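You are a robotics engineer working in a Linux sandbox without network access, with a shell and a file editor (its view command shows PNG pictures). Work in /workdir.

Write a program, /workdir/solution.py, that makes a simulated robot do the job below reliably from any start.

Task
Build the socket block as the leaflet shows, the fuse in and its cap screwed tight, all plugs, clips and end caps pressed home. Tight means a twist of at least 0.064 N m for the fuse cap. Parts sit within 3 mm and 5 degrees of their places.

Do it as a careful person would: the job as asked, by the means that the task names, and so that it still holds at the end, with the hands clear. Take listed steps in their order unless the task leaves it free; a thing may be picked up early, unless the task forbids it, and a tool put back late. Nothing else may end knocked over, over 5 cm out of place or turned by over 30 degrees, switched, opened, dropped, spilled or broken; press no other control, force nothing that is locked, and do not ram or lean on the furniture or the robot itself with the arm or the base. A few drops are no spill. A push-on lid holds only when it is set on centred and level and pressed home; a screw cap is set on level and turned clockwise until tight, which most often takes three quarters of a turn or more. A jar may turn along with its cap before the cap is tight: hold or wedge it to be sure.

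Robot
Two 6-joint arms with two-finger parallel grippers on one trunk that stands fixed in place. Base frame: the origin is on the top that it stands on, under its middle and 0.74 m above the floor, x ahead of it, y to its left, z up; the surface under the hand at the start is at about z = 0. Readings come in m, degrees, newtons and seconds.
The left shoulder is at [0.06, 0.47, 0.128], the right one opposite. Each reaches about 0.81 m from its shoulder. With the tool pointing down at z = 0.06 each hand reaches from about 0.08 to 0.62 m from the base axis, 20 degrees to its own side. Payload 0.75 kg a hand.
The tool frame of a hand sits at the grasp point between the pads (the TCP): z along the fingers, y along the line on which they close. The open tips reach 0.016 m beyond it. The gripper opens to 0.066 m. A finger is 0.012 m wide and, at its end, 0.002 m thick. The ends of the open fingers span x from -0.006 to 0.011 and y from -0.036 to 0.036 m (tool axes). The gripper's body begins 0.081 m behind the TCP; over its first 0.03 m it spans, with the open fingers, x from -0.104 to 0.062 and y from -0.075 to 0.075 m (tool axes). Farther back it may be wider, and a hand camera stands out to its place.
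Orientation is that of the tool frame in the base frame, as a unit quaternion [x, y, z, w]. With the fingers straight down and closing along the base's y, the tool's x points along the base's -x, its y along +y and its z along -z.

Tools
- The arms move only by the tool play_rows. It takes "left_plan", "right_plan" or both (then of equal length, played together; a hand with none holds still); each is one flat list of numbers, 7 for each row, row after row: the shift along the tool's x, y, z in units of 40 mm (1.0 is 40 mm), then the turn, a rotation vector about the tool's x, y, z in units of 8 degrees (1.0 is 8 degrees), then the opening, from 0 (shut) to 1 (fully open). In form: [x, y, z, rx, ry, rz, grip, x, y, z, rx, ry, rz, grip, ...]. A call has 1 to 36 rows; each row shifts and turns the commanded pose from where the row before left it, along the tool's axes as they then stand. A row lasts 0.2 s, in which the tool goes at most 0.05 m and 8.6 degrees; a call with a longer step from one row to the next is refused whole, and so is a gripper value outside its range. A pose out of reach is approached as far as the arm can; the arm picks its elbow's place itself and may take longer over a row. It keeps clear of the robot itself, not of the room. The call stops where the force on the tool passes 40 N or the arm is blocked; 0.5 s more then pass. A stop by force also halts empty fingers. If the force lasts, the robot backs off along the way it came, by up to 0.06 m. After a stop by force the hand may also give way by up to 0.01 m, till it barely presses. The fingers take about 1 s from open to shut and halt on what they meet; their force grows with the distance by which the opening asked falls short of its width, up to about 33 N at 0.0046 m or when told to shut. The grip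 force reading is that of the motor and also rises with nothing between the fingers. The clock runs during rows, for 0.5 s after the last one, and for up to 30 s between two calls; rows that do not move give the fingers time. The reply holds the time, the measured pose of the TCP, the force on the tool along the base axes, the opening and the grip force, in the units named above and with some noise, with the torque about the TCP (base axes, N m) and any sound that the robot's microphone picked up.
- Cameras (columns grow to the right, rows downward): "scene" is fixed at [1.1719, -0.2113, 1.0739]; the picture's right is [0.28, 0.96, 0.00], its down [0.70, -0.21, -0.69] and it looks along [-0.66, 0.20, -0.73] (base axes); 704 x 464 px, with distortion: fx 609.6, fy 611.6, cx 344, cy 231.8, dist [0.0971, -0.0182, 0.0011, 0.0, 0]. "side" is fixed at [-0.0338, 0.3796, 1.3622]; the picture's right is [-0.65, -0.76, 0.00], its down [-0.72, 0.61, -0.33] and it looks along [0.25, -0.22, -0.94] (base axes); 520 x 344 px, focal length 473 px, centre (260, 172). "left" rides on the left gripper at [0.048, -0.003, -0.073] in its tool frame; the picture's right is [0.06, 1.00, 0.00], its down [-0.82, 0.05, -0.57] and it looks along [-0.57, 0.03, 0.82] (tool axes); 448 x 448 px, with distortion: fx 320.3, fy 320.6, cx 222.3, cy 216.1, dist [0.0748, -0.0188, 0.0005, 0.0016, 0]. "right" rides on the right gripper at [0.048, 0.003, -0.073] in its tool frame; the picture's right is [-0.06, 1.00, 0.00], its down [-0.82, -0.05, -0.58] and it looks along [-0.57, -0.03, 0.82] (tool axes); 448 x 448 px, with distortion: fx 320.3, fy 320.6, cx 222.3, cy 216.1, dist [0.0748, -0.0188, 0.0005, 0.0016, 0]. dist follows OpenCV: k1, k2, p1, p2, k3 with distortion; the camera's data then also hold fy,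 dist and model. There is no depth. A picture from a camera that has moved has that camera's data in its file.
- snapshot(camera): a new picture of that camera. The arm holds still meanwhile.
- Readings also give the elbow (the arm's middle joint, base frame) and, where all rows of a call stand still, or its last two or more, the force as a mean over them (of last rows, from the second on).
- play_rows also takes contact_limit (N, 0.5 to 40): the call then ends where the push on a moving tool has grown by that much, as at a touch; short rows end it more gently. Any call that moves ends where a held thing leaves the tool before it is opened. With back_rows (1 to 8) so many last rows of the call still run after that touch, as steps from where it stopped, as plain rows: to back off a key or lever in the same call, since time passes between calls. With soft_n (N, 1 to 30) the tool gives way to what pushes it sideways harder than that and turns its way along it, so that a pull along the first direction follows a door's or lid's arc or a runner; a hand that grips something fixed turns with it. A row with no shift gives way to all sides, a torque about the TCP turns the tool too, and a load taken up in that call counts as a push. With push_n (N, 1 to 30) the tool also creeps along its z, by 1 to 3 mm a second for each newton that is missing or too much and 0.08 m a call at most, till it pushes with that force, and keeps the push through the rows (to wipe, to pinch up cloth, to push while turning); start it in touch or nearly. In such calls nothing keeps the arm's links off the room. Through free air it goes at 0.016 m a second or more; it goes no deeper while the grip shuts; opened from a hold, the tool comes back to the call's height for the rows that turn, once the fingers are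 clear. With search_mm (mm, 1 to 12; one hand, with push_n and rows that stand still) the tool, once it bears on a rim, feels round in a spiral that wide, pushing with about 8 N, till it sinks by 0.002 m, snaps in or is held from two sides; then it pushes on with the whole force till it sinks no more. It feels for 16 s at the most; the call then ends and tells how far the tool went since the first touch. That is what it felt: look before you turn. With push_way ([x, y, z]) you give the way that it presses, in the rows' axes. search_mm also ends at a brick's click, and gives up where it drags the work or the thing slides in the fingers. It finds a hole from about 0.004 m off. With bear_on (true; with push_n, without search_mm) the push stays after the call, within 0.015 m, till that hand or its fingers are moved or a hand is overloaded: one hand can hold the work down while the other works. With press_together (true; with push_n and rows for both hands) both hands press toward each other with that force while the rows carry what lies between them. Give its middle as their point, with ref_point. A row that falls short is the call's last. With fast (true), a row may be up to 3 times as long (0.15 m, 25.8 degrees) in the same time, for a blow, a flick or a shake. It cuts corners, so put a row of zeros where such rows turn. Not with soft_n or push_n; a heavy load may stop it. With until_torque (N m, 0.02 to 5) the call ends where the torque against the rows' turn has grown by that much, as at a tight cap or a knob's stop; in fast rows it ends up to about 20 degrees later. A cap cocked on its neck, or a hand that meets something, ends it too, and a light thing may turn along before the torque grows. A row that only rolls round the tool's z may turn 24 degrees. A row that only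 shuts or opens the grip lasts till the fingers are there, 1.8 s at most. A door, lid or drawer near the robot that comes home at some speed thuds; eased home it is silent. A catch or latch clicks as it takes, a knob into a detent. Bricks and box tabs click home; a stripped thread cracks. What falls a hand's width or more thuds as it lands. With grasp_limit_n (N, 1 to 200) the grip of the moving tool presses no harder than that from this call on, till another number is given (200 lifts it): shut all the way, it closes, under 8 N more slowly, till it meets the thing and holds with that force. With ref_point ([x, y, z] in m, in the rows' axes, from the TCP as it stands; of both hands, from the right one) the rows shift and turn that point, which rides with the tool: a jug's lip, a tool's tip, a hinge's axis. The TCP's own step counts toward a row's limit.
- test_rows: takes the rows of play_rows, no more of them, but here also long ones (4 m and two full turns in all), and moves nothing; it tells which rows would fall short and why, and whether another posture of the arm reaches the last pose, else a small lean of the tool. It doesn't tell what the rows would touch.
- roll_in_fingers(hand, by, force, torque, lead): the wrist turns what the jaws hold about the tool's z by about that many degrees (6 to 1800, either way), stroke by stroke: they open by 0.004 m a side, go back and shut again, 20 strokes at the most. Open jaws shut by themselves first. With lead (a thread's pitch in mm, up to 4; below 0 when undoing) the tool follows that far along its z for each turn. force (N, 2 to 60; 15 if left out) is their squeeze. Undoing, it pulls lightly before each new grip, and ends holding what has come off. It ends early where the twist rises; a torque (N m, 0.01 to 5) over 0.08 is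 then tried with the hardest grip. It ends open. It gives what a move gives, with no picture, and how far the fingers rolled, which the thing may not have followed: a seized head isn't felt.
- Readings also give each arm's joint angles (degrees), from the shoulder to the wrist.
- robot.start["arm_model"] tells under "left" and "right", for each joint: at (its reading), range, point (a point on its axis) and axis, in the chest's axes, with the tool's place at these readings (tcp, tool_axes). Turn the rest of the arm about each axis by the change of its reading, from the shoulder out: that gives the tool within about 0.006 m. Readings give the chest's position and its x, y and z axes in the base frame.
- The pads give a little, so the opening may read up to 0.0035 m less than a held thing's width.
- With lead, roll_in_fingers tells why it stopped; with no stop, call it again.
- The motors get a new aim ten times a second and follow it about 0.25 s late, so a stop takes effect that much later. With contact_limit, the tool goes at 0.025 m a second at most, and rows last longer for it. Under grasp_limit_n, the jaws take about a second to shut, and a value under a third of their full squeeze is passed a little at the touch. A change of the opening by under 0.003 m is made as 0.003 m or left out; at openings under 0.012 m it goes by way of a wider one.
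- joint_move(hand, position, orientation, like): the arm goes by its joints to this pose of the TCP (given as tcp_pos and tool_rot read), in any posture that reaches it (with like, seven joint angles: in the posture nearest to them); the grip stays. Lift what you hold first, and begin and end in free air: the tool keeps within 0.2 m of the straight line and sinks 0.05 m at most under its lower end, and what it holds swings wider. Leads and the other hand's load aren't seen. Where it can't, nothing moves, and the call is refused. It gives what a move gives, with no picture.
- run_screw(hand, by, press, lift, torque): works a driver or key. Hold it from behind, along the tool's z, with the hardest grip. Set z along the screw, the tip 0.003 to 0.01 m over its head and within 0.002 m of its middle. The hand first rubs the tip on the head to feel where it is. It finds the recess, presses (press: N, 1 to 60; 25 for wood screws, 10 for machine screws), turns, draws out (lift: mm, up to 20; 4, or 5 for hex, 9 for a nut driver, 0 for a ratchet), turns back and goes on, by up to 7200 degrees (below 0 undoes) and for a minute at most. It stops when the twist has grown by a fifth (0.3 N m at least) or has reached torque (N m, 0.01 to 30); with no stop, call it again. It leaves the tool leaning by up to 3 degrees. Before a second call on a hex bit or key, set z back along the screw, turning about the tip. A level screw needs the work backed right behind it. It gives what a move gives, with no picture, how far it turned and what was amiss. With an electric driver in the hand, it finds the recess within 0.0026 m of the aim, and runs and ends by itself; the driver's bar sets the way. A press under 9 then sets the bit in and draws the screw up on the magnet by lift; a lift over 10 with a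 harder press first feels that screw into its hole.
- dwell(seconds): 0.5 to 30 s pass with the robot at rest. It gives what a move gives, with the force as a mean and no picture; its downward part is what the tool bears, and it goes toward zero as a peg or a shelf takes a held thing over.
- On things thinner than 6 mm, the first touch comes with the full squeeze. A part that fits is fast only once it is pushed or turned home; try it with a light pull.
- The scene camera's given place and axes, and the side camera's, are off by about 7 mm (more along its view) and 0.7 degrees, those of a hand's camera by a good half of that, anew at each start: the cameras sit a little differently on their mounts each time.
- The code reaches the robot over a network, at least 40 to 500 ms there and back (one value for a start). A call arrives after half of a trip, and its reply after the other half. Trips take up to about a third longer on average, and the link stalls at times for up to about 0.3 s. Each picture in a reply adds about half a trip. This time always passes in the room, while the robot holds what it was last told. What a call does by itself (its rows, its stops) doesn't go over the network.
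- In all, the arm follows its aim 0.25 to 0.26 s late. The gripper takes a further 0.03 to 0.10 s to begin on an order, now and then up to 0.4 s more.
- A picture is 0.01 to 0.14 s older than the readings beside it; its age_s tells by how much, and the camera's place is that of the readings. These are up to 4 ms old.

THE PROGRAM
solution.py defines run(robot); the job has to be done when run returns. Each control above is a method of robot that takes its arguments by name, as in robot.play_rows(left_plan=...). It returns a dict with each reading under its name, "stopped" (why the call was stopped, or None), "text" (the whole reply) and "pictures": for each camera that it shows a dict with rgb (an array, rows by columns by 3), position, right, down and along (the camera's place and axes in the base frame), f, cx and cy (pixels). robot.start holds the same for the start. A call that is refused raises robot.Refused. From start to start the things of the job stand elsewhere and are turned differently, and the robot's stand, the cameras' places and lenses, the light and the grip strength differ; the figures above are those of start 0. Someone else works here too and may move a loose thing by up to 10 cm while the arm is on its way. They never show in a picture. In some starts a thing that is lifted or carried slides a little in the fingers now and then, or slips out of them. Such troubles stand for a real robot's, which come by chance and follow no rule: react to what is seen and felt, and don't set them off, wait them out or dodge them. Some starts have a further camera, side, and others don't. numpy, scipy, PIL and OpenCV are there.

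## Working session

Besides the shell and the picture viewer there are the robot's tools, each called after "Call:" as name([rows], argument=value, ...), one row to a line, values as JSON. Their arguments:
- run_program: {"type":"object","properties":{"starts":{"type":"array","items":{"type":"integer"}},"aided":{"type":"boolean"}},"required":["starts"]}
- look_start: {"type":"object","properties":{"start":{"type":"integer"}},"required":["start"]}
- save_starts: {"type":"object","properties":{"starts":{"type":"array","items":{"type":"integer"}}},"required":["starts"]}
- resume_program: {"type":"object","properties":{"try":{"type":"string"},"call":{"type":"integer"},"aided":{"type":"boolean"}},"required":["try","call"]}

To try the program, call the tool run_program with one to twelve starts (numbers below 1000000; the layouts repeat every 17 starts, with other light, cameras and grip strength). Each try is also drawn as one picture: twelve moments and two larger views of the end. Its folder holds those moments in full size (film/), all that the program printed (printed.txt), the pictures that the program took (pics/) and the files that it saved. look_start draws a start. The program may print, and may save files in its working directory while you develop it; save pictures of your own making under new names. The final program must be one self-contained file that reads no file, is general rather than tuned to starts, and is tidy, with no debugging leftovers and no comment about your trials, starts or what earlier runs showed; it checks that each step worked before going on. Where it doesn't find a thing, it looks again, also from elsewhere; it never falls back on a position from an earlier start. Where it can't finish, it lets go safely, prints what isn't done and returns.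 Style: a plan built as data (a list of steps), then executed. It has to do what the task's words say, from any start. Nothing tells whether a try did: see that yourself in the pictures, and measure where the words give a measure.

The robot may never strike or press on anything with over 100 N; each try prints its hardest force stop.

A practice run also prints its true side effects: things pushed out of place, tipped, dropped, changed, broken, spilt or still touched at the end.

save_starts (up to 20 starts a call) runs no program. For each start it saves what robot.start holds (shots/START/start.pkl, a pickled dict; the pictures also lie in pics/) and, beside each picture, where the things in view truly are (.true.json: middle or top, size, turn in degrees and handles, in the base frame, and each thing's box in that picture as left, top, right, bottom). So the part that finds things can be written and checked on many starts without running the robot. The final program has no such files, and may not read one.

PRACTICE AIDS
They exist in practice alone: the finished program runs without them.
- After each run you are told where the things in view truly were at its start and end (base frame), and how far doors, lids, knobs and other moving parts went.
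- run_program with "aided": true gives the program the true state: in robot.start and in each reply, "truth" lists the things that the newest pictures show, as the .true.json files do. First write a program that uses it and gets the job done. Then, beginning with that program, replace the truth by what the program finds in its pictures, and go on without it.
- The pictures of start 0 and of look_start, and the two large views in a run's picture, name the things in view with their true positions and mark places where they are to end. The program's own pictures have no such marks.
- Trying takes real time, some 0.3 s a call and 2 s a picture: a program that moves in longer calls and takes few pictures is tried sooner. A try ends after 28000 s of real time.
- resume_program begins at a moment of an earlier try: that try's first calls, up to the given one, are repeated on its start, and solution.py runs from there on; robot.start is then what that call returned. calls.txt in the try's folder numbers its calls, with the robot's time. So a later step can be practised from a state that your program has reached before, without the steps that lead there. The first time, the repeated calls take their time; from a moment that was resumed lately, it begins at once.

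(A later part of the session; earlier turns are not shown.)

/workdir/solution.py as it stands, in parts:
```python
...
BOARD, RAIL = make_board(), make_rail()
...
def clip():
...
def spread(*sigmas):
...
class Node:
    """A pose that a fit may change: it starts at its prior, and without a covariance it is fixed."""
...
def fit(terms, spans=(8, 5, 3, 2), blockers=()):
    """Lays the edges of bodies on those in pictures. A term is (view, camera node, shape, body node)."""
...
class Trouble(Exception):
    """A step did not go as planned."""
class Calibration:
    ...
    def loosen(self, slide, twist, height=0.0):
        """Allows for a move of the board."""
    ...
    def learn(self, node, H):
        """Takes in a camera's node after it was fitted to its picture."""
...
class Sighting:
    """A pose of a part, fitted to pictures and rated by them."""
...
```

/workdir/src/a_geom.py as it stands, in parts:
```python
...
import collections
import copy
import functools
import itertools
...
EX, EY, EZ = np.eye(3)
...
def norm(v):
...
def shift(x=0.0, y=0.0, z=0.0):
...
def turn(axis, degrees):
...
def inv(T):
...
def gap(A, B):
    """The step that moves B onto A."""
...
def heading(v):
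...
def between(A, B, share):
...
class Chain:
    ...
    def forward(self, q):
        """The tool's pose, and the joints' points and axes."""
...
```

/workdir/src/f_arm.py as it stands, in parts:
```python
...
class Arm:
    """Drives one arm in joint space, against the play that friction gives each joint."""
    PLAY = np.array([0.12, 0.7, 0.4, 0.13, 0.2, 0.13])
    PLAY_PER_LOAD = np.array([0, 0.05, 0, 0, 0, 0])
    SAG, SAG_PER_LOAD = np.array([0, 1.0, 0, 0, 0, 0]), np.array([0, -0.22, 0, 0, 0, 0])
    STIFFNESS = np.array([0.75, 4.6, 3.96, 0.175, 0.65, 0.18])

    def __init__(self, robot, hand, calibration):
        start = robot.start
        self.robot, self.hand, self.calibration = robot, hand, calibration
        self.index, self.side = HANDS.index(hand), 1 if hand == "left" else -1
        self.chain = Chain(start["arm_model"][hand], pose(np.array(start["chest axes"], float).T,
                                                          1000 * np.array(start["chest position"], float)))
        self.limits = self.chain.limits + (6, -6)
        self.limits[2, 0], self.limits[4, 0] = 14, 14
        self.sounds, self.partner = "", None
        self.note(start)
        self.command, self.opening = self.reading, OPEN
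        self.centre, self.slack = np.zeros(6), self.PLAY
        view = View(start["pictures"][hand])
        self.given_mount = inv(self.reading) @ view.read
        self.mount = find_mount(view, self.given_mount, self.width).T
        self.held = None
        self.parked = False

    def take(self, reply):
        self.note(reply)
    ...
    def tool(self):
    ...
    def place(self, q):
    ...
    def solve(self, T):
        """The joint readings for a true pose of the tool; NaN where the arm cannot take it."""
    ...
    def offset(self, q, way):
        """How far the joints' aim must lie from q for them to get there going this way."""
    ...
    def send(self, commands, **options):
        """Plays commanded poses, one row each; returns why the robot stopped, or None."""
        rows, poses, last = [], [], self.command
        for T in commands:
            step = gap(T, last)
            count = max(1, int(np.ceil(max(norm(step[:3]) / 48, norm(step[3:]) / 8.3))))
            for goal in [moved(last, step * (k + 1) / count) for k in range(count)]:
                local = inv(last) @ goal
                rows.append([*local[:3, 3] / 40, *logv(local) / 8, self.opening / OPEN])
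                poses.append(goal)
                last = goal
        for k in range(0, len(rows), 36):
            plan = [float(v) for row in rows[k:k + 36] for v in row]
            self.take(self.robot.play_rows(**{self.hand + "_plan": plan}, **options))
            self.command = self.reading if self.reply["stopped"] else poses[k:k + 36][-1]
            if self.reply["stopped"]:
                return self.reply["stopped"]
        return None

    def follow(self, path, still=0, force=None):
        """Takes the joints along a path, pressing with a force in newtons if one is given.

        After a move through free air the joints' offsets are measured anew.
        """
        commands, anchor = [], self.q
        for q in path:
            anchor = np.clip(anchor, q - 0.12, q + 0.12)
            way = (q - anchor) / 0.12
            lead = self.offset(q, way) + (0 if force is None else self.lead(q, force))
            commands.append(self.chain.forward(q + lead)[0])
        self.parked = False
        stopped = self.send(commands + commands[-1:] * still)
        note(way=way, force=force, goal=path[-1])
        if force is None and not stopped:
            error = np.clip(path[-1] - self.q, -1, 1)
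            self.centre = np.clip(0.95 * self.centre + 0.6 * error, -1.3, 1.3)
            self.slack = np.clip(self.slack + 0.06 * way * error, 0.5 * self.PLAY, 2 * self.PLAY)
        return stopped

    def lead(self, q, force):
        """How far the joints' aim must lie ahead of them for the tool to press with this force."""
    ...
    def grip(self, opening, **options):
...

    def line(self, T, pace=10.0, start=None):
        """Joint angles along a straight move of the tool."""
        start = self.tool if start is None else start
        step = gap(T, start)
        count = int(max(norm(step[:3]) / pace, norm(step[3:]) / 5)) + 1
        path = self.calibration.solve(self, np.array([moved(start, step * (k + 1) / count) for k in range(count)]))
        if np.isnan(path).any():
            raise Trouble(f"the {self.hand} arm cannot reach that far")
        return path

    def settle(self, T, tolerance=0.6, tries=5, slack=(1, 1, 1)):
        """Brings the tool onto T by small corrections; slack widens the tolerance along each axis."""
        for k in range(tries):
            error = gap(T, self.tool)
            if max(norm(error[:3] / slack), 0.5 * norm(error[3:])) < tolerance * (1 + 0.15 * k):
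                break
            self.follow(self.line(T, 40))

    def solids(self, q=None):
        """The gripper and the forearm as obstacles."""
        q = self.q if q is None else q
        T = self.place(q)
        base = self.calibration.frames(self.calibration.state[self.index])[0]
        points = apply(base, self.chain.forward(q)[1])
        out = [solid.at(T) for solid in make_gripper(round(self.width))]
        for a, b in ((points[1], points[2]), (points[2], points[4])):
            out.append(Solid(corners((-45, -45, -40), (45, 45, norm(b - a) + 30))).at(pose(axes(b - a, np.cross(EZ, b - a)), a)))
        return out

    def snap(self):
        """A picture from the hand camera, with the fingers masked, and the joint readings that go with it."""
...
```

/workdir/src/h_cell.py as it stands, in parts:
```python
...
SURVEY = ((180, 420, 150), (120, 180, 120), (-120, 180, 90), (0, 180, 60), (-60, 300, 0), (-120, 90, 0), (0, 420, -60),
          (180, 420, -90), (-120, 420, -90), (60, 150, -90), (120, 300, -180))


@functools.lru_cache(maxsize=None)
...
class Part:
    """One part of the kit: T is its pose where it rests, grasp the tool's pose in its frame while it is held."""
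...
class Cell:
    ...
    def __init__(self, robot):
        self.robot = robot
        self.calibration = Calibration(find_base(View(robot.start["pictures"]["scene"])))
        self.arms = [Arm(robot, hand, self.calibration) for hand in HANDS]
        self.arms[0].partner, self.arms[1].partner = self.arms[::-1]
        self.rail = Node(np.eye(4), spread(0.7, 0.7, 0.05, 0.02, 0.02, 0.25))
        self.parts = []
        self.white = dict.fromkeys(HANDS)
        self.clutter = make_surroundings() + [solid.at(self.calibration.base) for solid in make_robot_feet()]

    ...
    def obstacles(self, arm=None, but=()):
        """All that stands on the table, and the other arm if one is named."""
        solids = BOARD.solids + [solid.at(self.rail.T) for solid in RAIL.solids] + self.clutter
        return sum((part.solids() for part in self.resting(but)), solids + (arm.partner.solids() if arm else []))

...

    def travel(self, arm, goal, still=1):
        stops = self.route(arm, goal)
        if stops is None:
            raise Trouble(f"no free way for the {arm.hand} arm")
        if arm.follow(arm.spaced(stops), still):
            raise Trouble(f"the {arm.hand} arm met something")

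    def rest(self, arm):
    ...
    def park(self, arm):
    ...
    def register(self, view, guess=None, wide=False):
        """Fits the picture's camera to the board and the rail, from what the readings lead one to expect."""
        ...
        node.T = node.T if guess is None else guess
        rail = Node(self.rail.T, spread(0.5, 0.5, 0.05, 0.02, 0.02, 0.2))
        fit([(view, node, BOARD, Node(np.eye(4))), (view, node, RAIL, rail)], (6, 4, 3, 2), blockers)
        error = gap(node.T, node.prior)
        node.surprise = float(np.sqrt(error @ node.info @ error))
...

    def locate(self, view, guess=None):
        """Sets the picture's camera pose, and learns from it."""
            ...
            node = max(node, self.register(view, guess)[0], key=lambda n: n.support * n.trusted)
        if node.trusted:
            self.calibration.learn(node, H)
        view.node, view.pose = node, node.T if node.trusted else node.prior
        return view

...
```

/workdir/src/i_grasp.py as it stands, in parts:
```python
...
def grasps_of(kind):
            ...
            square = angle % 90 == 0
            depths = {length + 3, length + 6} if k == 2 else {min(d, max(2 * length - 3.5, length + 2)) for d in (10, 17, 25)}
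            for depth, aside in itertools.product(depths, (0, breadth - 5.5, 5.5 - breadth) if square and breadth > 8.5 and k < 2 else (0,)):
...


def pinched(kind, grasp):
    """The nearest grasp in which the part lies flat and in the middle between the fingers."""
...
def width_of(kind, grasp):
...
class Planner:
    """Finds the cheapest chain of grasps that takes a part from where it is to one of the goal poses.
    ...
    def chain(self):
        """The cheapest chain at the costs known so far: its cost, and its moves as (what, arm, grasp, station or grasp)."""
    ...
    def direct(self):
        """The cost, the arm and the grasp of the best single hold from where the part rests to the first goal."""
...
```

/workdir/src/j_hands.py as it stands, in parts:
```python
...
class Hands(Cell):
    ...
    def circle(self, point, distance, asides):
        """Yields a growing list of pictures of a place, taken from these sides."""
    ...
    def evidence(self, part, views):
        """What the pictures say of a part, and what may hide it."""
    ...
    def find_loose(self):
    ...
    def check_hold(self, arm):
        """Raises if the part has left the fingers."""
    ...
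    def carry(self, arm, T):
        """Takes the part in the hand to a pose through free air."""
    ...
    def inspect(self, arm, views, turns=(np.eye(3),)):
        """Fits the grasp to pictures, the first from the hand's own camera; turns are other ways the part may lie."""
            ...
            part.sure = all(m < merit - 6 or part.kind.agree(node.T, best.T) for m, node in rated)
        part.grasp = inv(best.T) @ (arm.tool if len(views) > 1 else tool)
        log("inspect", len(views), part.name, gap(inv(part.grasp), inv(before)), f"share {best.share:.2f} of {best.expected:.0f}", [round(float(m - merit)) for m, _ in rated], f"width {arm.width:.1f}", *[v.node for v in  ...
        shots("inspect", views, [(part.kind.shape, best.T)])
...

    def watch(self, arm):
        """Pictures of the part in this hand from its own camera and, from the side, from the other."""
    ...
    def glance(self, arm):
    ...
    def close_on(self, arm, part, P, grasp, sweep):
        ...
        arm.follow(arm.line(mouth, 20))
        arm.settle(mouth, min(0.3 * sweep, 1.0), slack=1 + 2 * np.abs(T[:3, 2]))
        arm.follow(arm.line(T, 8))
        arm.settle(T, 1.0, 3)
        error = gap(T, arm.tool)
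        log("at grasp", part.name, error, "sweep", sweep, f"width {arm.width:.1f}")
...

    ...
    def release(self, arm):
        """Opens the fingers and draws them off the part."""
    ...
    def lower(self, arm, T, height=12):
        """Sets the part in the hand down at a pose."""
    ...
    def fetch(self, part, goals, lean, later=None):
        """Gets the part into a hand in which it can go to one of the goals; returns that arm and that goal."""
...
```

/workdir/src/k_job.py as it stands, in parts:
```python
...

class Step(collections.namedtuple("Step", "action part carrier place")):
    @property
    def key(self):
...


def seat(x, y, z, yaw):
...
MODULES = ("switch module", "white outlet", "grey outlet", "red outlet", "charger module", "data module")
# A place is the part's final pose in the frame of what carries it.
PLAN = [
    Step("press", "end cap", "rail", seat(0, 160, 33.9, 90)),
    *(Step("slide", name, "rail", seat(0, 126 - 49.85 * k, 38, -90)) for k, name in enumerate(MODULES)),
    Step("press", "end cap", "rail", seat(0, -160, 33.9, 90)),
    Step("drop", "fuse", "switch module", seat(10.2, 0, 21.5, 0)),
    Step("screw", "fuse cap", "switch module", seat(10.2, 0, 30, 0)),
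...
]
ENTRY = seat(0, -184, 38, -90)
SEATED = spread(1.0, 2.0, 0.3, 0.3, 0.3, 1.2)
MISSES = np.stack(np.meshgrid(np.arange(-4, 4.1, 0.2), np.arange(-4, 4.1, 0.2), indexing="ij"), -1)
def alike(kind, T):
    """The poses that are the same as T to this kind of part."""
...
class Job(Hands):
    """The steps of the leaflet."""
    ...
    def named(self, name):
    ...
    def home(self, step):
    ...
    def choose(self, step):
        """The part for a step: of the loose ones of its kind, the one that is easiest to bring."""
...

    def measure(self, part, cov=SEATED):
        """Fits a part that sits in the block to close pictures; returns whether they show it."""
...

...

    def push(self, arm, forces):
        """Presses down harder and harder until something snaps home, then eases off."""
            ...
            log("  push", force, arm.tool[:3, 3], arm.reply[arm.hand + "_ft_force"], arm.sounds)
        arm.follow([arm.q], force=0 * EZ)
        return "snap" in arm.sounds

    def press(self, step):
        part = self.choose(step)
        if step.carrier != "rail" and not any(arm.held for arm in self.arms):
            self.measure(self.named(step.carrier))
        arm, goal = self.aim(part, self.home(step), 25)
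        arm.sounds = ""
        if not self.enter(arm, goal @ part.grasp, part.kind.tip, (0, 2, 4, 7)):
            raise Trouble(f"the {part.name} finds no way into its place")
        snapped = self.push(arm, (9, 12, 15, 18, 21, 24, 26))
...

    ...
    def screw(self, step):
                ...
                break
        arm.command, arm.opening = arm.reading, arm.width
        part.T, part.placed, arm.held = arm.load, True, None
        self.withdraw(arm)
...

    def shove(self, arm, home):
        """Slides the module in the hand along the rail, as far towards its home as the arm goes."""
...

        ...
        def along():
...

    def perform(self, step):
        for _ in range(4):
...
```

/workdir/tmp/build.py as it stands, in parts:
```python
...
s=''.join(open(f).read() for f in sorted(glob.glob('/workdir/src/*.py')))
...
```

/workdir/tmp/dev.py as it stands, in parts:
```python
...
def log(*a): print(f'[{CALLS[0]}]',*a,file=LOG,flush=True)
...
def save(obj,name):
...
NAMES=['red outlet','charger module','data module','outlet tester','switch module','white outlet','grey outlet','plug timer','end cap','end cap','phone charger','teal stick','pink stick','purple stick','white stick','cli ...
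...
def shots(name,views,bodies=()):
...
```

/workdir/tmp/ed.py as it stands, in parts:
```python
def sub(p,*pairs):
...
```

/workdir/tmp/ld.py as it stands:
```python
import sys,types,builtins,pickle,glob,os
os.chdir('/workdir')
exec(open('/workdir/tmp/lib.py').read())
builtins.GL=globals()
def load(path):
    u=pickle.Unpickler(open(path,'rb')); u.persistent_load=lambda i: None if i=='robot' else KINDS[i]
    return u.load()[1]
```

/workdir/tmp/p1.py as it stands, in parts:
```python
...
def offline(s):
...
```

```bash
cd /workdir
cat > tmp/e1.py <<'E'
exec(open('/workdir/tmp/ed.py').read())
sub('src/f_arm.py',
('''    STIFFNESS = np.array([0.75, 4.6, 3.96, 0.175, 0.65, 0.18])
''','''    STIFFNESS = np.array([0.75, 4.6, 3.96, 0.175, 0.65, 0.18])
    WAIST = 76.2
'''),
('''        self.limits[2, 0], self.limits[4, 0] = 14, 14
''','''        self.limits[0], self.limits[2, 0], self.limits[4, 0] = (2 - self.WAIST, self.WAIST - 2), 14, 14
'''),
('''        self.held = None
        self.parked = False

    def take''','''        self.held = None
        self.parked = self.adrift = False

    def take'''),
('''            self.command = self.reading if self.reply["stopped"] else poses[k:k + 36][-1]
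            if self.reply["stopped"]:
                return self.reply["stopped"]
        return None
''','''            self.command = poses[k:k + 36][-1]
            stopped = self.reply["stopped"] or next((key for key in self.reply if "out of reach" in key), None)
            if stopped:
                log("STOPPED", self.hand, stopped)
                self.lose_aim()
                return stopped
        return None

    def lose_aim(self):
        """Notes that the robot has changed its aim by itself."""
        self.command, self.adrift, self.centre = self.reading, True, np.zeros(6)

    def regain_aim(self):
        """Tells the robot its aim outright; for free air only."""
        T = self.chain.forward(self.q + self.offset(self.q, 0))[0]
        with contextlib.suppress(self.robot.Refused):
            self.take(self.robot.joint_move(hand=self.hand, position=(T[:3, 3] / 1000).tolist(), like=self.reply[self.hand + "_joint angles"],
                                            orientation=Rotation.from_matrix(T[:3, :3]).as_quat().tolist()))
            self.command, self.adrift = T, False
'''),
('''            lead = self.offset(q, way) + (0 if force is None else self.lead(q, force))
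            commands.append(self.chain.forward(q + lead)[0])
''','''            aim = q + self.offset(q, way) + (0 if force is None else self.lead(q, force))
            aim[0] = np.clip(aim[0], -self.WAIST, self.WAIST)
            commands.append(self.chain.forward(aim)[0])
'''),
('''        """Joint angles along a straight move of the tool."""
        start = self.tool if start is None else start
''','''        """Joint angles along a straight move of the tool, as far as the arm reaches."""
        start = self.tool
'''),
('def line(self, T, pace=10.0, start=None):','def line(self, T, pace=10.0):'),
('''        if np.isnan(path).any():
            raise Trouble(f"the {self.hand} arm cannot reach that far")
        return path
''','''        path = path[np.cumsum(~(path[:, 2] > 8)) == 0]
        return path if len(path) else np.array([self.q])
'''),
)
between('src/f_arm.py','    def settle(','    def solids(','''    def settle(self, T, tolerance=0.6, tries=5, slack=(1, 1, 1)):
        """Brings the tool onto T by small corrections, unless something holds it back; slack widens the tolerance by axis."""
        before = np.inf
        for k in range(tries):
            error = gap(T, self.tool)
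            if max(norm(error[:3] / slack), 0.5 * norm(error[3:])) < tolerance * (1 + 0.15 * k):
                break
            if k > 1 and norm(error[:3]) > max(2.5, 0.8 * before) and error[:3] @ last[:3] > 0.8 * before ** 2:
                log("  BLOCKED", self.hand, error, self.reply[self.hand + "_ft_force"])
                self.centre = np.zeros(6)
                self.relax()
                return False
            before, last = norm(error[:3]), error
            self.follow(self.line(T, 40))
        return True

    def relax(self):
        self.follow([self.q], force=np.zeros(3))

''')
sub('src/a_geom.py',('import copy\n','import contextlib\nimport copy\n'))
sub('src/h_cell.py',
('''        self.rail = Node(np.eye(4), spread(0.7, 0.7, 0.05, 0.02, 0.02, 0.25))
''','''        self.rail = np.eye(4)
'''),
('''    def travel(self, arm, goal, still=1):
''','''    def travel(self, arm, goal, still=1):
        if arm.adrift:
            arm.regain_aim()
'''),
('''        rail = Node(self.rail.T, spread(0.5, 0.5, 0.05, 0.02, 0.02, 0.2))
        fit([(view, node, BOARD, Node(np.eye(4))), (view, node, RAIL, rail)], (6, 4, 3, 2), blockers)
''','''        node.rail = Node(self.rail, spread(0.4, 0.4, 0.01, 0.01, 0.01, 0.12))
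        fit([(view, node, BOARD, Node(np.eye(4))), (view, node, RAIL, node.rail)], (6, 4, 3, 2), blockers)
'''),
('''        if node.trusted:
            self.calibration.learn(node, H)
''','''        elif node.expected > 150 and not node.trusted:
            node, H = self.recapture(view) or (node, H)
        if node.trusted:
            self.calibration.learn(node, H)
        if node.trusted and guess is None and node.rail.share > 0.5:
            x, y, yaw = np.clip(gap(node.rail.T, np.eye(4))[[0, 1, 5]], -RAIL_PLAY, RAIL_PLAY)
            self.rail = shift(x, y) @ turn(EZ, yaw)
'''),
('''    def locate(self, view, guess=None):''','''    def recapture(self, view):
        """Registers a picture on the guess that the board has been pushed; None if that does not explain it."""
        cov = self.calibration.cov.copy()
        self.calibration.loosen(8, 1.0)
        node, H = self.register(view, wide=True)
        log("recapture", node, gap(node.T, node.prior))
        if node.trusted and node.share > 0.6:
            return node, H
        self.calibration.cov = cov
        return None

    def locate(self, view, guess=None):'''),
('''(120, 300, -180))
''','''(120, 300, -180))
RAIL_PLAY = np.array([1.6, 1.4, 0.6])
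'''),
)
import re
for f in ('h_cell','j_hands','k_job'):
    p=f'/workdir/src/{f}.py'; s=open(p).read(); s=s.replace('self.rail.T','self.rail'); open(p,'w').write(s)
sub('src/i_grasp.py',('for d in (10, 17, 25)}','for d in (10, 17, 25)[:3 - kind.stands]}'))
sub('src/j_hands.py',
('''        arm.settle(mouth, min(0.3 * sweep, 1.0), slack=1 + 2 * np.abs(T[:3, 2]))
        arm.follow(arm.line(T, 8))
        arm.settle(T, 1.0, 3)
''','''        if arm.settle(mouth, min(0.3 * sweep, 1.0), slack=1 + 2 * np.abs(T[:3, 2])):
            arm.follow(arm.line(T, 8))
            arm.settle(T, 1.0, 3)
'''),
('''        part.grasp = inv(best.T) @ (arm.tool if len(views) > 1 else tool)
''','''        change = gap(best.T, tool @ inv(before))
        if len(views) > 1 or max(norm(change[:3]), norm(change[3:])) > 3:
            part.grasp = inv(best.T) @ (arm.tool if len(views) > 1 else tool)
'''),
('gap(inv(part.grasp), inv(before)), f"share','gap(inv(tool) @ best.T, inv(before)), f"share'),
)
between('src/k_job.py','    def measure(','    def push(','''    def refit(self, part, views, cov=SEATED):
        """Fits a part that sits in the block to pictures; returns whether they show it."""
        found = Sighting(part.kind, part.T, *self.evidence(part, views), (8, 5, 3, 2), cov)
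        log("measure", part.name, gap(found.T, part.T), found, "at", (inv(self.rail) @ found.T)[:3, 3], f"{heading(found.T[:3, 0]):.1f}", "rail", gap(self.rail, np.eye(4))[[0, 1, 5]])
        shots("measure", views, [(part.kind.shape, found.T)])
        if found.quality > 1.2:
            part.T = found.T
        return found.quality > 1.2

    def measure(self, part, cov=SEATED):
        *_, views = self.circle(part.T[:3, 3], 190, (-50, 50))
        return self.refit(part, views, cov)

    def aim(self, step, lean):
        """Brings a part over its home and measures it there with both cameras; returns the arm and the part's goal."""
        part = self.choose(step)
        if step.carrier != "rail" and not any(arm.held for arm in self.arms):
            self.measure(self.named(step.carrier))
        for _ in range(3):
            arm, goal = self.fetch(part, alike(part.kind, self.home(step)), lean)
            self.carry(arm, shift(z=part.kind.tip + step.clear) @ goal)
            turns = [R for R in part.kind.lookalikes if abs(width_of(part.kind, R.T @ part.grasp[:3, :3]) - width_of(part.kind, part.grasp)) < 1.5]
            views = self.watch(arm)
            self.inspect(arm, views, [np.eye(3)] if part.sure else turns)
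            if step.carrier != "rail":
                self.refit(self.named(step.carrier), views)
            goal = min(alike(part.kind, self.home(step)), key=lambda T: norm(gap(T, arm.load)[3:]))
            if norm(gap(goal, arm.load)[3:]) < 25 and not np.isnan(arm.solve(goal @ part.grasp)).any():
                return arm, goal
        raise Trouble(f"the {part.name} does not come to lie right in a hand")

    def enter(self, arm, T, forces, aside=0.0):
        """Feels for the opening over the tool's pose T; the part comes down to it from aside."""
        chance, depth = np.exp(-0.5 * (MISSES ** 2).sum(-1) / 0.8 ** 2), arm.held.kind.tip
        arm.follow(arm.line(shift(0, aside, gap(arm.tool, T)[2]) @ T, 10))
        arm.follow(arm.line(shift(0, aside, depth + 3) @ T, 10))
        for _ in range(12):
            best = np.unravel_index(cv2.GaussianBlur(chance, (0, 0), 3).argmax(), chance.shape)
            rim = shift(*MISSES[best], depth) @ T
            if not arm.settle(shift(z=1.8) @ rim, 0.4, 6, (1, 1, 3)):
                return False
            log("  hover", MISSES[best], gap(arm.tool, shift(z=depth) @ T))
            for force in forces:
                arm.follow([arm.solve(shift(z=min(gap(arm.tool, rim)[2], 0.5) - 1.5) @ rim)], force=-force * EZ)
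                error = gap(arm.tool, shift(z=depth) @ T)
                log("  feel", force, error, arm.reply[arm.hand + "_ft_force"], arm.sounds)
                if error[2] < -max(2.8, 0.3 * depth) or "snap" in arm.sounds:
                    return True
                if force >= 7 and error[2] > -1.5:
                    break
            self.check_hold(arm)
            chance *= 1 - 0.85 * np.exp(-0.5 * ((MISSES - error[:2]) ** 2).sum(-1) / 0.6 ** 2)
            arm.follow(arm.line(shift(z=2.5 - error[2]) @ arm.tool), force=np.zeros(3))
        return False

''')
sub('src/k_job.py',
('''        arm.follow([arm.q], force=0 * EZ)
        return "snap" in arm.sounds
''','''        arm.relax()
        return "snap" in arm.sounds
'''),
('''        part = self.choose(step)
        if step.carrier != "rail" and not any(arm.held for arm in self.arms):
            self.measure(self.named(step.carrier))
        arm, goal = self.aim(part, self.home(step), 25)
        arm.sounds = ""
        if not self.enter(arm, goal @ part.grasp, part.kind.tip, (0, 2, 4, 7)):
''','''        arm, goal = self.aim(step, 25)
        part, arm.sounds = arm.held, ""
        if not self.enter(arm, goal @ part.grasp, (0, 2, 4, 7, 10, 13), step.aside):
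'''),
('''        part = self.choose(step)
        if not any(arm.held for arm in self.arms):
            self.measure(self.named(step.carrier))
        arm, goal = self.aim(part, self.home(step), 25)
        T = goal @ part.grasp
        if not self.enter(arm, T, part.kind.tip, (0, 1.5, 3)):
''','''        arm, goal = self.aim(step, 25)
        part = arm.held
        T = goal @ part.grasp
        if not self.enter(arm, T, (0, 1, 2, 3)):
'''),
('''        part = self.choose(step)
        arm, goal = self.aim(part, self.home(step), 4)
''','''        arm, goal = self.aim(step, 4)
        part = arm.held
'''),
('''        arm.command, arm.opening = arm.reading, arm.width
''','''        arm.lose_aim()
        arm.opening = arm.width
'''),
('''class Step(collections.namedtuple("Step", "action part carrier place")):
''','''class Step(collections.namedtuple("Step", "action part carrier place aside clear", defaults=(0.0, 12.0))):
    """One step: place is the part's final pose in its carrier's frame; it comes from clear above, and from aside along the rail."""

'''),
('''# A place is the part's final pose in the frame of what carries it.
''',''),
('seat(0, 160, 33.9, 90)),','seat(0, 160.3, 33.9, 90), 2.5, 14),'),
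('seat(0, -160, 33.9, 90)),','seat(0, -160.3, 33.9, 90), -2.5, 14),'),
('126 - 49.85 * k','125.6 - 49.8 * k'),
)
between('src/k_job.py','    def shove(','    def perform(','''    def along(self, arm):
        """Where the module in the hand is, across the rail and along it."""
        return (inv(self.rail) @ arm.load)[:2, 3]

    def on_rail(self, arm, x, y, z=-0.5):
        return self.rail @ shift(x, y, z) @ TRACK @ arm.held.grasp

    def advance(self, arm, x, y, force):
        """Slides the module in the hand over the floor of the rail; returns by how much it lags."""
        way = np.sign(y - self.along(arm)[1])
        if arm.follow(arm.line(self.on_rail(arm, x, y), 7), 1, way * force * EY - 1.5 * EZ):
            raise Trouble(f"the {arm.held.name} is jammed")
        self.check_hold(arm)
        log("  slide to", round(y, 1), round(x, 1), force, gap(arm.tool, self.on_rail(arm, x, y, 0)), arm.reply[arm.hand + "_ft_force"])
        return way * (y - self.along(arm)[1])

    def regrasp(self, arm):
        """Lets the module lie down flat on the pad, and takes it anew."""
        part = arm.held
        arm.relax()
        arm.grip(arm.width + 6)
        level = self.rail @ shift(*self.along(arm)) @ turn(EZ, heading((inv(self.rail) @ arm.load)[:3, 1])) @ TRACK
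        found = Sighting(part.kind, level, *self.evidence(part, [self.glance(arm)]), (8, 5, 3, 2), spread(2, 2, 0.1, 0.1, 0.1, 2))
        arm.grip(0)
        before, part.grasp = part.grasp, pinched(part.kind, inv(found.T) @ arm.tool)
        log("regrasp", found, gap(inv(part.grasp), inv(before)), f"width {arm.width:.1f}", "rail", gap(self.rail, np.eye(4))[[0, 1, 5]])
        self.check_hold(arm)

    def thread(self, arm):
        """Feels for the way under the rail's lips."""
        offsets = MISSES[:, 0, 0]
        chance = np.exp(-0.5 * (offsets / 0.8) ** 2)
        for _ in range(12):
            x = offsets[np.convolve(chance, np.hanning(9), "same").argmax()]
            arm.follow(arm.line(self.on_rail(arm, x, MOUTH - 3.5, 2)))
            arm.settle(self.on_rail(arm, x, MOUTH - 3.5, 1.5), 0.35, 6, (1, 3, 3))
            for force in (0.5, 2, 3):
                if gap(arm.tool, self.on_rail(arm, x, MOUTH, 0))[2] > 0.3:
                    arm.follow(arm.line(self.on_rail(arm, x, MOUTH - 3, -1)), force=-force * EZ)
            tried = self.along(arm)[0]
            log("  on pad", round(x, 1), gap(arm.tool, self.on_rail(arm, 0, MOUTH, 0)))
            if self.advance(arm, x, MOUTH + 6, 0.5) < 4.5 and self.advance(arm, x, MOUTH + 11, 1) < 5:
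                return True
            chance *= 1 - 0.85 * np.exp(-0.5 * ((offsets - tried) / 0.45) ** 2)
            self.advance(arm, self.along(arm)[0], MOUTH - 4, 0.5)
        return False

    def shove(self, arm, end):
        """Slides the module in the hand along the rail, as far towards the end as the arm goes with ease, and lets it go."""
        stops = np.linspace(self.along(arm)[1], end, 60)
        tools = np.array([self.on_rail(arm, 0, y) for y in stops])
        bends = np.nan_to_num(arm.solve(np.array([tools, tools @ shift(z=-30)]))[..., 2]).min(0)
        end = end if bends.min() > min(24, bends[0] - 2) else stops[np.cumsum(bends < min(34, bends[0] - 1)) == 0][-1]
        force = 1.0
        while force < 4.5 and abs(end - self.along(arm)[1]) > 0.5:
            here = self.along(arm)[1]
            lag = self.advance(arm, 0, np.clip(end, here - 25, here + 25), force)
            force += 0.7 * (lag > 3.5 or abs(end - here) < 3.5)
        arm.relax()
        self.release(arm)

    def slide(self, step):
        part = self.choose(step)
        if not part.placed:
            arm, entry = self.fetch(part, [self.rail @ shift(y=MOUTH - 9) @ TRACK], 25, self.home(step))
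            self.lower(arm, entry)
            self.regrasp(arm)
            if not self.thread(arm):
                raise Trouble(f"the {part.name} does not go under the rail's lips")
            part.placed = True
            self.shove(arm, step.place[1, 3] + TIGHT)
        for _ in range(4):
            if self.measure(part) and abs(gap(self.home(step), part.T)[1]) < 1.2 + 2 * TIGHT:
                log("RESULT", part.name, gap(part.T, self.home(step)))
                return
            cost, arm, grasp = Planner(self, part, [self.home(step)], 25, self.home(step)).direct()
            log("direct", cost, arm.hand)
            if not np.isfinite(cost):
                raise Trouble(f"no hand can slide the {part.name} on")
            self.take(arm, part, grasp)
            self.shove(arm, step.place[1, 3] + TIGHT)
        raise Trouble(f"the {part.name} does not slide home")

    def recover(self):
        """Lifts the hands clear after a step went wrong; what is in its place is let go first."""
        for arm in sorted(self.arms, key=lambda a: -a.tool[2, 3]):
            if arm.held is not None and arm.held.placed:
                self.release(arm)
            elif not arm.parked and arm.tool[2, 3] < 130:
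                arm.follow(arm.line(shift(z=30) @ arm.tool, 6), force=np.zeros(3))

''')
sub('src/k_job.py',('ENTRY = seat(0, -184, 38, -90)\n','TRACK, MOUTH = seat(0, 0, 38, -90), -175.1\nTIGHT = 0.0\n'))
E
python3 tmp/e1.py && cat > tmp/x_b.py <<'E'
FIRST,LAST=0,99
@guarded
def run(robot):
    global TIGHT
    job=Job(robot); job.parts=[Part(n) for n in NAMES]
    TIGHT=4.0 if job.calibration.base[1,3]<-60 else 0.0
    log('TIGHT',TIGHT,job.calibration.base[:3,3])
    job.find_loose()
    f=Part('fuse'); f.T=shift(60,-375,28); job.parts.append(f)
    for p in job.parts: log('found',p.name,None if p.T is None else p.T[:3,3])
    save(job,'s_')
    for k,step in enumerate(PLAN[:LAST]):
        log('=== step',k,step.part,'t',TRACE[-1]['t'],time.strftime('%H:%M:%S'))
        try: ok=job.perform(step)
        except Exception:
            import traceback; log(traceback.format_exc()); ok=False
        save(job,f's{k}')
        if not ok:
            log('FAILED',step.part)
            if step.action=='slide': break
            try:
                job.recover()
                for a in job.arms:
                    if a.held:
                        part=a.held; job.travel(a,job.rest(a)); a.follow(a.line(shift(z=70-a.tool[2,3])@a.tool)); a.grip(66); a.held=None; part.T=None; part.placed=True; a.follow(a.line(shift(z=100)@a.tool))
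            except Exception:
                import traceback; log(traceback.format_exc()); break
    for a in job.arms: job.park(a)
E
grep -n "arm.line\|\.line(" src/*.py | grep -v "arm.follow" ; python3 tmp/build.py dev.py x_b.py; python3 -m pyflakes solution.py 2>/dev/null | head; cat tmp/truth.py | head -30
```

```text
src/f_arm.py:168:            self.follow(self.line(T, 40))
import re
SHIFT={4:-50,7:-50,8:-50,6:50,13:50}
TRUTH={}
for l in open('/workdir/tmp/all.txt'):
    if l.startswith('---'): s=int(l.split()[-1]); TRUTH[s]=[]; continue
    m=re.match(r'\s+(.*?)\s+\[(.*?)\] \[(.*?)\] yaw (\S+) tilt (\S+) \[(.*?)\]',l)
    if m:
        c=np.array(eval(m[2]))*1000-(315,35+SHIFT.get(s,0),0); TRUTH[s].append((m[1],c,float(m[4]),float(m[5])))
```

Call:
run_program(starts=[0,3,6,7,10,13])

```text
start 0: the program ran to its end; ended at 3398 s after 2622 calls; force stops 1, the hardest at 40 N; side effects: none; picture: runs/021_start0/film.png
truly, at the start (base frame, m): switch module middle [0.494, -0.008, 0.033], turned 65.0 degrees; white outlet module middle [0.466, 0.309, 0.03], turned -180.0 degrees; grey outlet module middle [0.428, -0.096, 0.03], turned 93.0 degrees; red outlet module middle [0.47, 0.075, 0.03], turned -90.0 degrees; charger module middle [0.463, -0.199, 0.03], turned -109.0 degrees; data module middle [0.47, 0.155, 0.03], turned -90.0 degrees; fuse middle [0.375, -0.34, 0.028], turned -90.0 degrees; end cap middle [0.142, 0.332, 0.009], turned 130.0 degrees; end cap middle [0.411, 0.308, 0.019], turned 10.0 degrees; fuse cap middle [0.518, -0.344, 0.02], turned 7.0 degrees; cord clip middle [0.181, -0.336, 0.009], turned 78.0 degrees; cord clip middle [0.371, -0.309, 0.019], turned 72.0 degrees; outlet tester middle [0.297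, 0.376, 0.037], turned 179.0 degrees; plug timer middle [0.488, 0.391, 0.03], turned 14.0 degrees; phone charger middle [0.402, 0.43, 0.025], turned -86.0 degrees; memory stick middle [0.24, -0.265, 0.042], turned 0.0 degrees
truly, at the end (base frame, m): switch module middle [0.315, 0.162, 0.041], turned -90.0 degrees; white outlet module middle [0.315, 0.112, 0.038], turned -90.0 degrees; grey outlet module middle [0.315, 0.051, 0.038], turned -90.0 degrees; red outlet module middle [0.315, 0.001, 0.038], turned -90.0 degrees; charger module middle [0.315, -0.049, 0.038], turned -90.0 degrees; data module middle [0.315, -0.113, 0.038], turned -90.0 degrees; fuse middle [0.376, -0.338, 0.028], turned -101.0 degrees; end cap middle [0.315, 0.196, 0.031], turned 90.0 degrees; end cap middle [0.32, -0.399, 0.016], turned 90.0 degrees; fuse cap middle [0.315, 0.152, 0.071], turned 35.0 degrees; cord clip middle [0.362, 0.11, 0.025], turned 90.0 degrees; cord clip middle [0.362, -0.04, 0.025], turned 91.0 degrees; outlet tester middle [0.315, 0.112, 0.069], turned 0.0 degrees; plug timer middle [0.394, -0.416, 0.02], turned 90.0 degrees; phone charger middle [0.37, -0.385, 0.025], turned 122.0 degrees; memory stick middle [0.369, -0.362, 0.028], turned 32.0 degrees

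start 3: the program ran to its end; ended at 899 s after 520 calls; force stops 0; side effects: none; picture: runs/021_start3/film.png
truly, at the start (base frame, m): switch module middle [0.481, 0.005, 0.033], turned -112.0 degrees; white outlet module middle [0.495, 0.414, 0.03], turned 59.0 degrees; grey outlet module middle [0.482, -0.085, 0.03], turned -118.0 degrees; red outlet module middle [0.47, 0.075, 0.03], turned -90.0 degrees; charger module middle [0.429, -0.178, 0.03], turned 83.0 degrees; data module middle [0.501, 0.161, 0.03], turned -91.0 degrees; end cap middle [0.215, 0.316, 0.021], turned 180.0 degrees; end cap middle [0.348, 0.26, 0.019], turned 62.0 degrees; fuse cap middle [0.481, -0.282, 0.02], turned -4.0 degrees; cord clip middle [0.261, -0.401, 0.011], turned -91.0 degrees; cord clip middle [0.392, -0.297, 0.019], turned 131.0 degrees; outlet tester middle [0.255, 0.39, 0.044], turned 0.0 degrees; plug timer middle [0.335, 0.338, 0.033], turned 87.0 degrees; phone charger middle [0.33, 0.468, 0.019], turned -179.0 degrees; memory stick middle [0.24, -0.265, 0.042], turned 0.0 degrees; card reader middle [0.295, -0.265, 0.039], turned 0.0 degrees
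truly, at the end (base frame, m): switch module middle [0.315, 0.162, 0.042], turned -92.0 degrees; white outlet module middle [0.313, 0.112, 0.04], turned -92.0 degrees; grey outlet module middle [0.311, 0.062, 0.041], turned -92.0 degrees; red outlet module middle [0.23, -0.021, 0.03], turned -144.0 degrees; charger module middle [0.429, -0.178, 0.03], turned 83.0 degrees; data module middle [0.501, 0.161, 0.03], turned -91.0 degrees; fuse middle [0.375, -0.34, 0.028], turned -90.0 degrees; end cap middle [0.214, 0.316, 0.02], turned 180.0 degrees; end cap middle [0.316, 0.195, 0.031], turned 88.0 degrees; fuse cap middle [0.481, -0.282, 0.02], turned -4.0 degrees; cord clip middle [0.261, -0.401, 0.011], turned -90.0 degrees; cord clip middle [0.392, -0.297, 0.019], turned 139.0 degrees; outlet tester middle [0.255, 0.39, 0.044], turned 0.0 degrees; plug timer middle [0.335, 0.338, 0.033], turned 87.0 degrees; phone charger middle [0.33, 0.468, 0.019], turned -179.0 degrees; memory stick middle [0.24, -0.265, 0.042], turned 0.0 degrees

start 6: the program ran to its end; ended at 977 s after 606 calls; force stops 0; side effects: none; picture: runs/021_start6/film.png
truly, at the start (base frame, m): switch module middle [0.47, 0.045, 0.033], turned -90.0 degrees; white outlet module middle [0.506, 0.401, 0.03], turned 8.0 degrees; grey outlet module middle [0.497, -0.039, 0.03], turned -173.0 degrees; red outlet module middle [0.47, 0.125, 0.03], turned -90.0 degrees; charger module middle [0.483, -0.149, 0.03], turned -45.0 degrees; data module middle [0.439, 0.213, 0.03], turned -173.0 degrees; fuse middle [0.375, -0.29, 0.028], turned -90.0 degrees; end cap middle [0.178, 0.35, 0.009], turned 19.0 degrees; end cap middle [0.476, 0.327, 0.019], turned -167.0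 degrees; fuse cap middle [0.489, -0.217, 0.02], turned -50.0 degrees; cord clip middle [0.215, -0.281, 0.019], turned 77.0 degrees; cord clip middle [0.305, -0.362, 0.011], turned -91.0 degrees; outlet tester middle [0.297, 0.466, 0.026], turned -177.0 degrees; plug timer middle [0.433, 0.523, 0.026], turned -119.0 degrees; phone charger middle [0.383, 0.439, 0.025], turned 176.0 degrees; memory stick middle [0.24, -0.215, 0.042], turned 0.0 degrees
truly, at the end (base frame, m): switch module middle [0.321, 0.328, 0.041], turned -92.0 degrees; white outlet module middle [0.319, 0.278, 0.038], turned -92.0 degrees; grey outlet module middle [0.316, 0.215, 0.038], turned -92.0 degrees; red outlet module middle [0.311, 0.048, 0.043], turned 120.0 degrees; charger module middle [0.476, -0.052, 0.03], turned -47.0 degrees; data module middle [0.444, 0.311, 0.03], turned -176.0 degrees; fuse middle [0.363, -0.185, 0.028], turned -94.0 degrees; end cap middle [0.178, 0.35, 0.009], turned 19.0 degrees; end cap middle [0.486, 0.425, 0.019], turned -171.0 degrees; fuse cap middle [0.481, -0.12, 0.02], turned -51.0 degrees; cord clip middle [0.207, -0.172, 0.019], turned 66.0 degrees; cord clip middle [0.305, -0.362, 0.011], turned -91.0 degrees; outlet tester middle [0.311, 0.571, 0.026], turned -179.0 degrees; plug timer middle [0.442, 0.628, 0.025], turned -92.0 degrees; phone charger middle [0.397, 0.54, 0.025], turned 174.0 degrees; memory stick middle [0.231, -0.106, 0.042], turned -2.0 degrees

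start 7: the program crashed; ended at 2208 s after 1123 calls; force stops 6, the hardest at 43 N; side effects: block tester is still touched; picture: runs/021_start7/film.png
truly, at the start (base frame, m): switch module middle [0.449, -0.059, 0.033], turned -33.0 degrees; white outlet module middle [0.47, 0.185, 0.03], turned -90.0 degrees; grey outlet module middle [0.438, -0.17, 0.03], turned 39.0 degrees; red outlet module middle [0.492, 0.021, 0.03], turned -7.0 degrees; charger module middle [0.371, -0.259, 0.03], turned -21.0 degrees; data module middle [0.489, 0.105, 0.03], turned 54.0 degrees; fuse middle [0.375, -0.39, 0.028], turned -90.0 degrees; end cap middle [0.259, 0.25, 0.033], turned -90.0 degrees; end cap middle [0.307, 0.228, 0.019], turned 176.0 degrees; fuse cap middle [0.549, -0.374, 0.01], turned 87.0 degrees; cord clip middle [0.23, -0.355, 0.019], turned 101.0 degrees; cord clip middle [0.364, -0.428, 0.019], turned -76.0 degrees; outlet tester middle [0.148, 0.266, 0.016], turned -20.0 degrees; plug timer middle [0.475, 0.262, 0.03], turned 57.0 degrees; phone charger middle [0.441, 0.418, 0.019], turned 174.0 degrees; memory stick middle [0.24, -0.315, 0.042], turned 0.0 degrees
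truly, at the end (base frame, m): switch module middle [0.324, 0.111, 0.048], turned -93.0 degrees; white outlet module middle [0.319, 0.018, 0.044], turned -93.0 degrees; grey outlet module middle [0.316, -0.034, 0.042], turned -94.0 degrees; red outlet module middle [0.314, -0.084, 0.041], turned -94.0 degrees; charger module middle [0.311, -0.134, 0.04], turned -94.0 degrees; data module middle [0.309, -0.184, 0.039], turned -94.0 degrees; fuse middle [0.369, -0.39, 0.028], turned -90.0 degrees; end cap middle [0.325, 0.146, 0.039], turned -93.0 degrees; end cap middle [0.293, -0.455, 0.013], turned 100.0 degrees; fuse cap middle [0.611, -0.255, 0.011], turned 56.0 degrees; cord clip middle [0.36, -0.091, 0.027], turned 87.0 degrees; cord clip middle [0.368, 0.058, 0.03], turned -92.0 degrees; outlet tester middle [0.321, 0.017, 0.077], turned -3.0 degrees; plug timer middle [0.473, 0.262, 0.03], turned 56.0 degrees; phone charger middle [0.441, 0.419, 0.019], turned 174.0 degrees; memory stick middle [0.235, -0.314, 0.042], turned 0.0 degrees
Traceback (most recent call last):
  File "solution.py", line 2407, in run
    try: f(Spy(robot))
         ~^^^^^^^^^^^^
  File "solution.py", line 2440, in run
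    for a in job.arms: job.park(a)
                       ~~~~~~~~^^^
  File "solution.py", line 1475, in park
    self.travel(arm, self.rest(arm), 0)
    ~~~~~~~~~~~^^^^^^^^^^^^^^^^^^^^^^^^
  File "solution.py", line 1468, in travel
    raise Trouble(f"the {arm.hand} arm met something")
<run_path>.Trouble: the right arm met something

start 10: the program ran to its end; ended at 3184 s after 2420 calls; force stops 2, the hardest at 40 N; side effects: block reader is still touched; picture: runs/021_start10/film.png
truly, at the start (base frame, m): switch module middle [0.45, -0.018, 0.033], turned 139.0 degrees; white outlet module middle [0.395, 0.466, 0.028], turned 45.0 degrees; grey outlet module middle [0.488, -0.095, 0.03], turned 172.0 degrees; red outlet module middle [0.47, 0.075, 0.03], turned -90.0 degrees; charger module middle [0.464, -0.225, 0.03], turned 157.0 degrees; data module middle [0.47, 0.155, 0.03], turned -90.0 degrees; fuse middle [0.375, -0.34, 0.028], turned -90.0 degrees; end cap middle [0.26, 0.3, 0.033], turned -90.0 degrees; end cap middle [0.352, 0.258, 0.019], turned 72.0 degrees; fuse cap middle [0.446, -0.295, 0.02], turned 92.0 degrees; cord clip middle [0.174, -0.285, 0.009], turned -113.0 degrees; cord clip middle [0.321, -0.374, 0.019], turned -75.0 degrees; outlet tester middle [0.173, 0.308, 0.016], turned 93.0 degrees; plug timer middle [0.434, 0.28, 0.03], turned 75.0 degrees; phone charger middle [0.325, 0.484, 0.015], turned -75.0 degrees; memory stick middle [0.24, -0.265, 0.042], turned 0.0 degrees
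truly, at the end (base frame, m): switch module middle [0.314, 0.161, 0.041], turned -90.0 degrees; white outlet module middle [0.315, 0.111, 0.038], turned -90.0 degrees; grey outlet module middle [0.315, 0.06, 0.038], turned -90.0 degrees; red outlet module middle [0.315, 0.011, 0.038], turned -90.0 degrees; charger module middle [0.315, -0.039, 0.038], turned -90.0 degrees; data module middle [0.315, -0.092, 0.038], turned -89.0 degrees; fuse middle [0.375, -0.34, 0.028], turned -100.0 degrees; end cap middle [0.315, 0.195, 0.031], turned -90.0 degrees; end cap middle [0.315, -0.126, 0.031], turned 91.0 degrees; fuse cap middle [0.314, 0.151, 0.07], turned -157.0 degrees; cord clip middle [0.362, 0.11, 0.025], turned 90.0 degrees; cord clip middle [0.362, -0.04, 0.025], turned 90.0 degrees; outlet tester middle [0.315, 0.111, 0.069], turned 0.0 degrees; plug timer middle [0.315, 0.06, 0.073], turned 0.0 degrees; phone charger middle [0.332, -0.362, 0.027], turned -84.0 degrees; memory stick middle [0.28, -0.377, 0.015], turned -63.0 degrees

start 13: the program ran to its end; ended at 471 s after 241 calls; force stops 0; side effects: none; picture: runs/021_start13/film.png
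truly, at the start (base frame, m): switch module middle [0.45, 0.049, 0.033], turned 20.0 degrees; white outlet module middle [0.496, 0.31, 0.03], turned -85.0 degrees; grey outlet module middle [0.497, -0.031, 0.03], turned 13.0 degrees; red outlet module middle [0.47, 0.125, 0.03], turned -90.0 degrees; charger module middle [0.429, -0.119, 0.03], turned 22.0 degrees; data module middle [0.47, 0.205, 0.03], turned -90.0 degrees; fuse middle [0.375, -0.29, 0.028], turned -90.0 degrees; end cap middle [0.218, 0.342, 0.021], turned -180.0 degrees; end cap middle [0.386, 0.303, 0.019], turned -105.0 degrees; fuse cap middle [0.474, -0.207, 0.02], turned 66.0 degrees; cord clip middle [0.278, -0.349, 0.009], turned -86.0 degrees; cord clip middle [0.346, -0.274, 0.019], turned 56.0 degrees; outlet tester middle [0.214, 0.408, 0.026], turned -10.0 degrees; plug timer middle [0.376, 0.392, 0.032], turned 7.0 degrees; phone charger middle [0.505, 0.393, 0.025], turned -166.0 degrees; memory stick middle [0.24, -0.215, 0.042], turned 0.0 degrees
truly, at the end (base frame, m): switch module middle [0.314, 0.214, 0.041], turned -90.0 degrees; white outlet module middle [0.314, 0.16, 0.05], turned 180.0 degrees; grey outlet module middle [0.497, -0.031, 0.03], turned 13.0 degrees; red outlet module middle [0.47, 0.125, 0.03], turned -90.0 degrees; charger module middle [0.429, -0.119, 0.03], turned 22.0 degrees; data module middle [0.47, 0.205, 0.03], turned -90.0 degrees; fuse middle [0.375, -0.29, 0.028], turned -90.0 degrees; end cap middle [0.218, 0.342, 0.021], turned 180.0 degrees; end cap middle [0.345, 0.359, 0.038], turned 63.0 degrees; fuse cap middle [0.474, -0.207, 0.02], turned 66.0 degrees; cord clip middle [0.278, -0.349, 0.009], turned -86.0 degrees; cord clip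 middle [0.346, -0.273, 0.019], turned 60.0 degrees; outlet tester middle [0.214, 0.408, 0.026], turned -10.0 degrees; plug timer middle [0.38, 0.396, 0.03], turned -2.0 degrees; phone charger middle [0.505, 0.393, 0.025], turned -166.0 degrees; memory stick middle [0.24, -0.215, 0.042], turned 0.0 degrees
```

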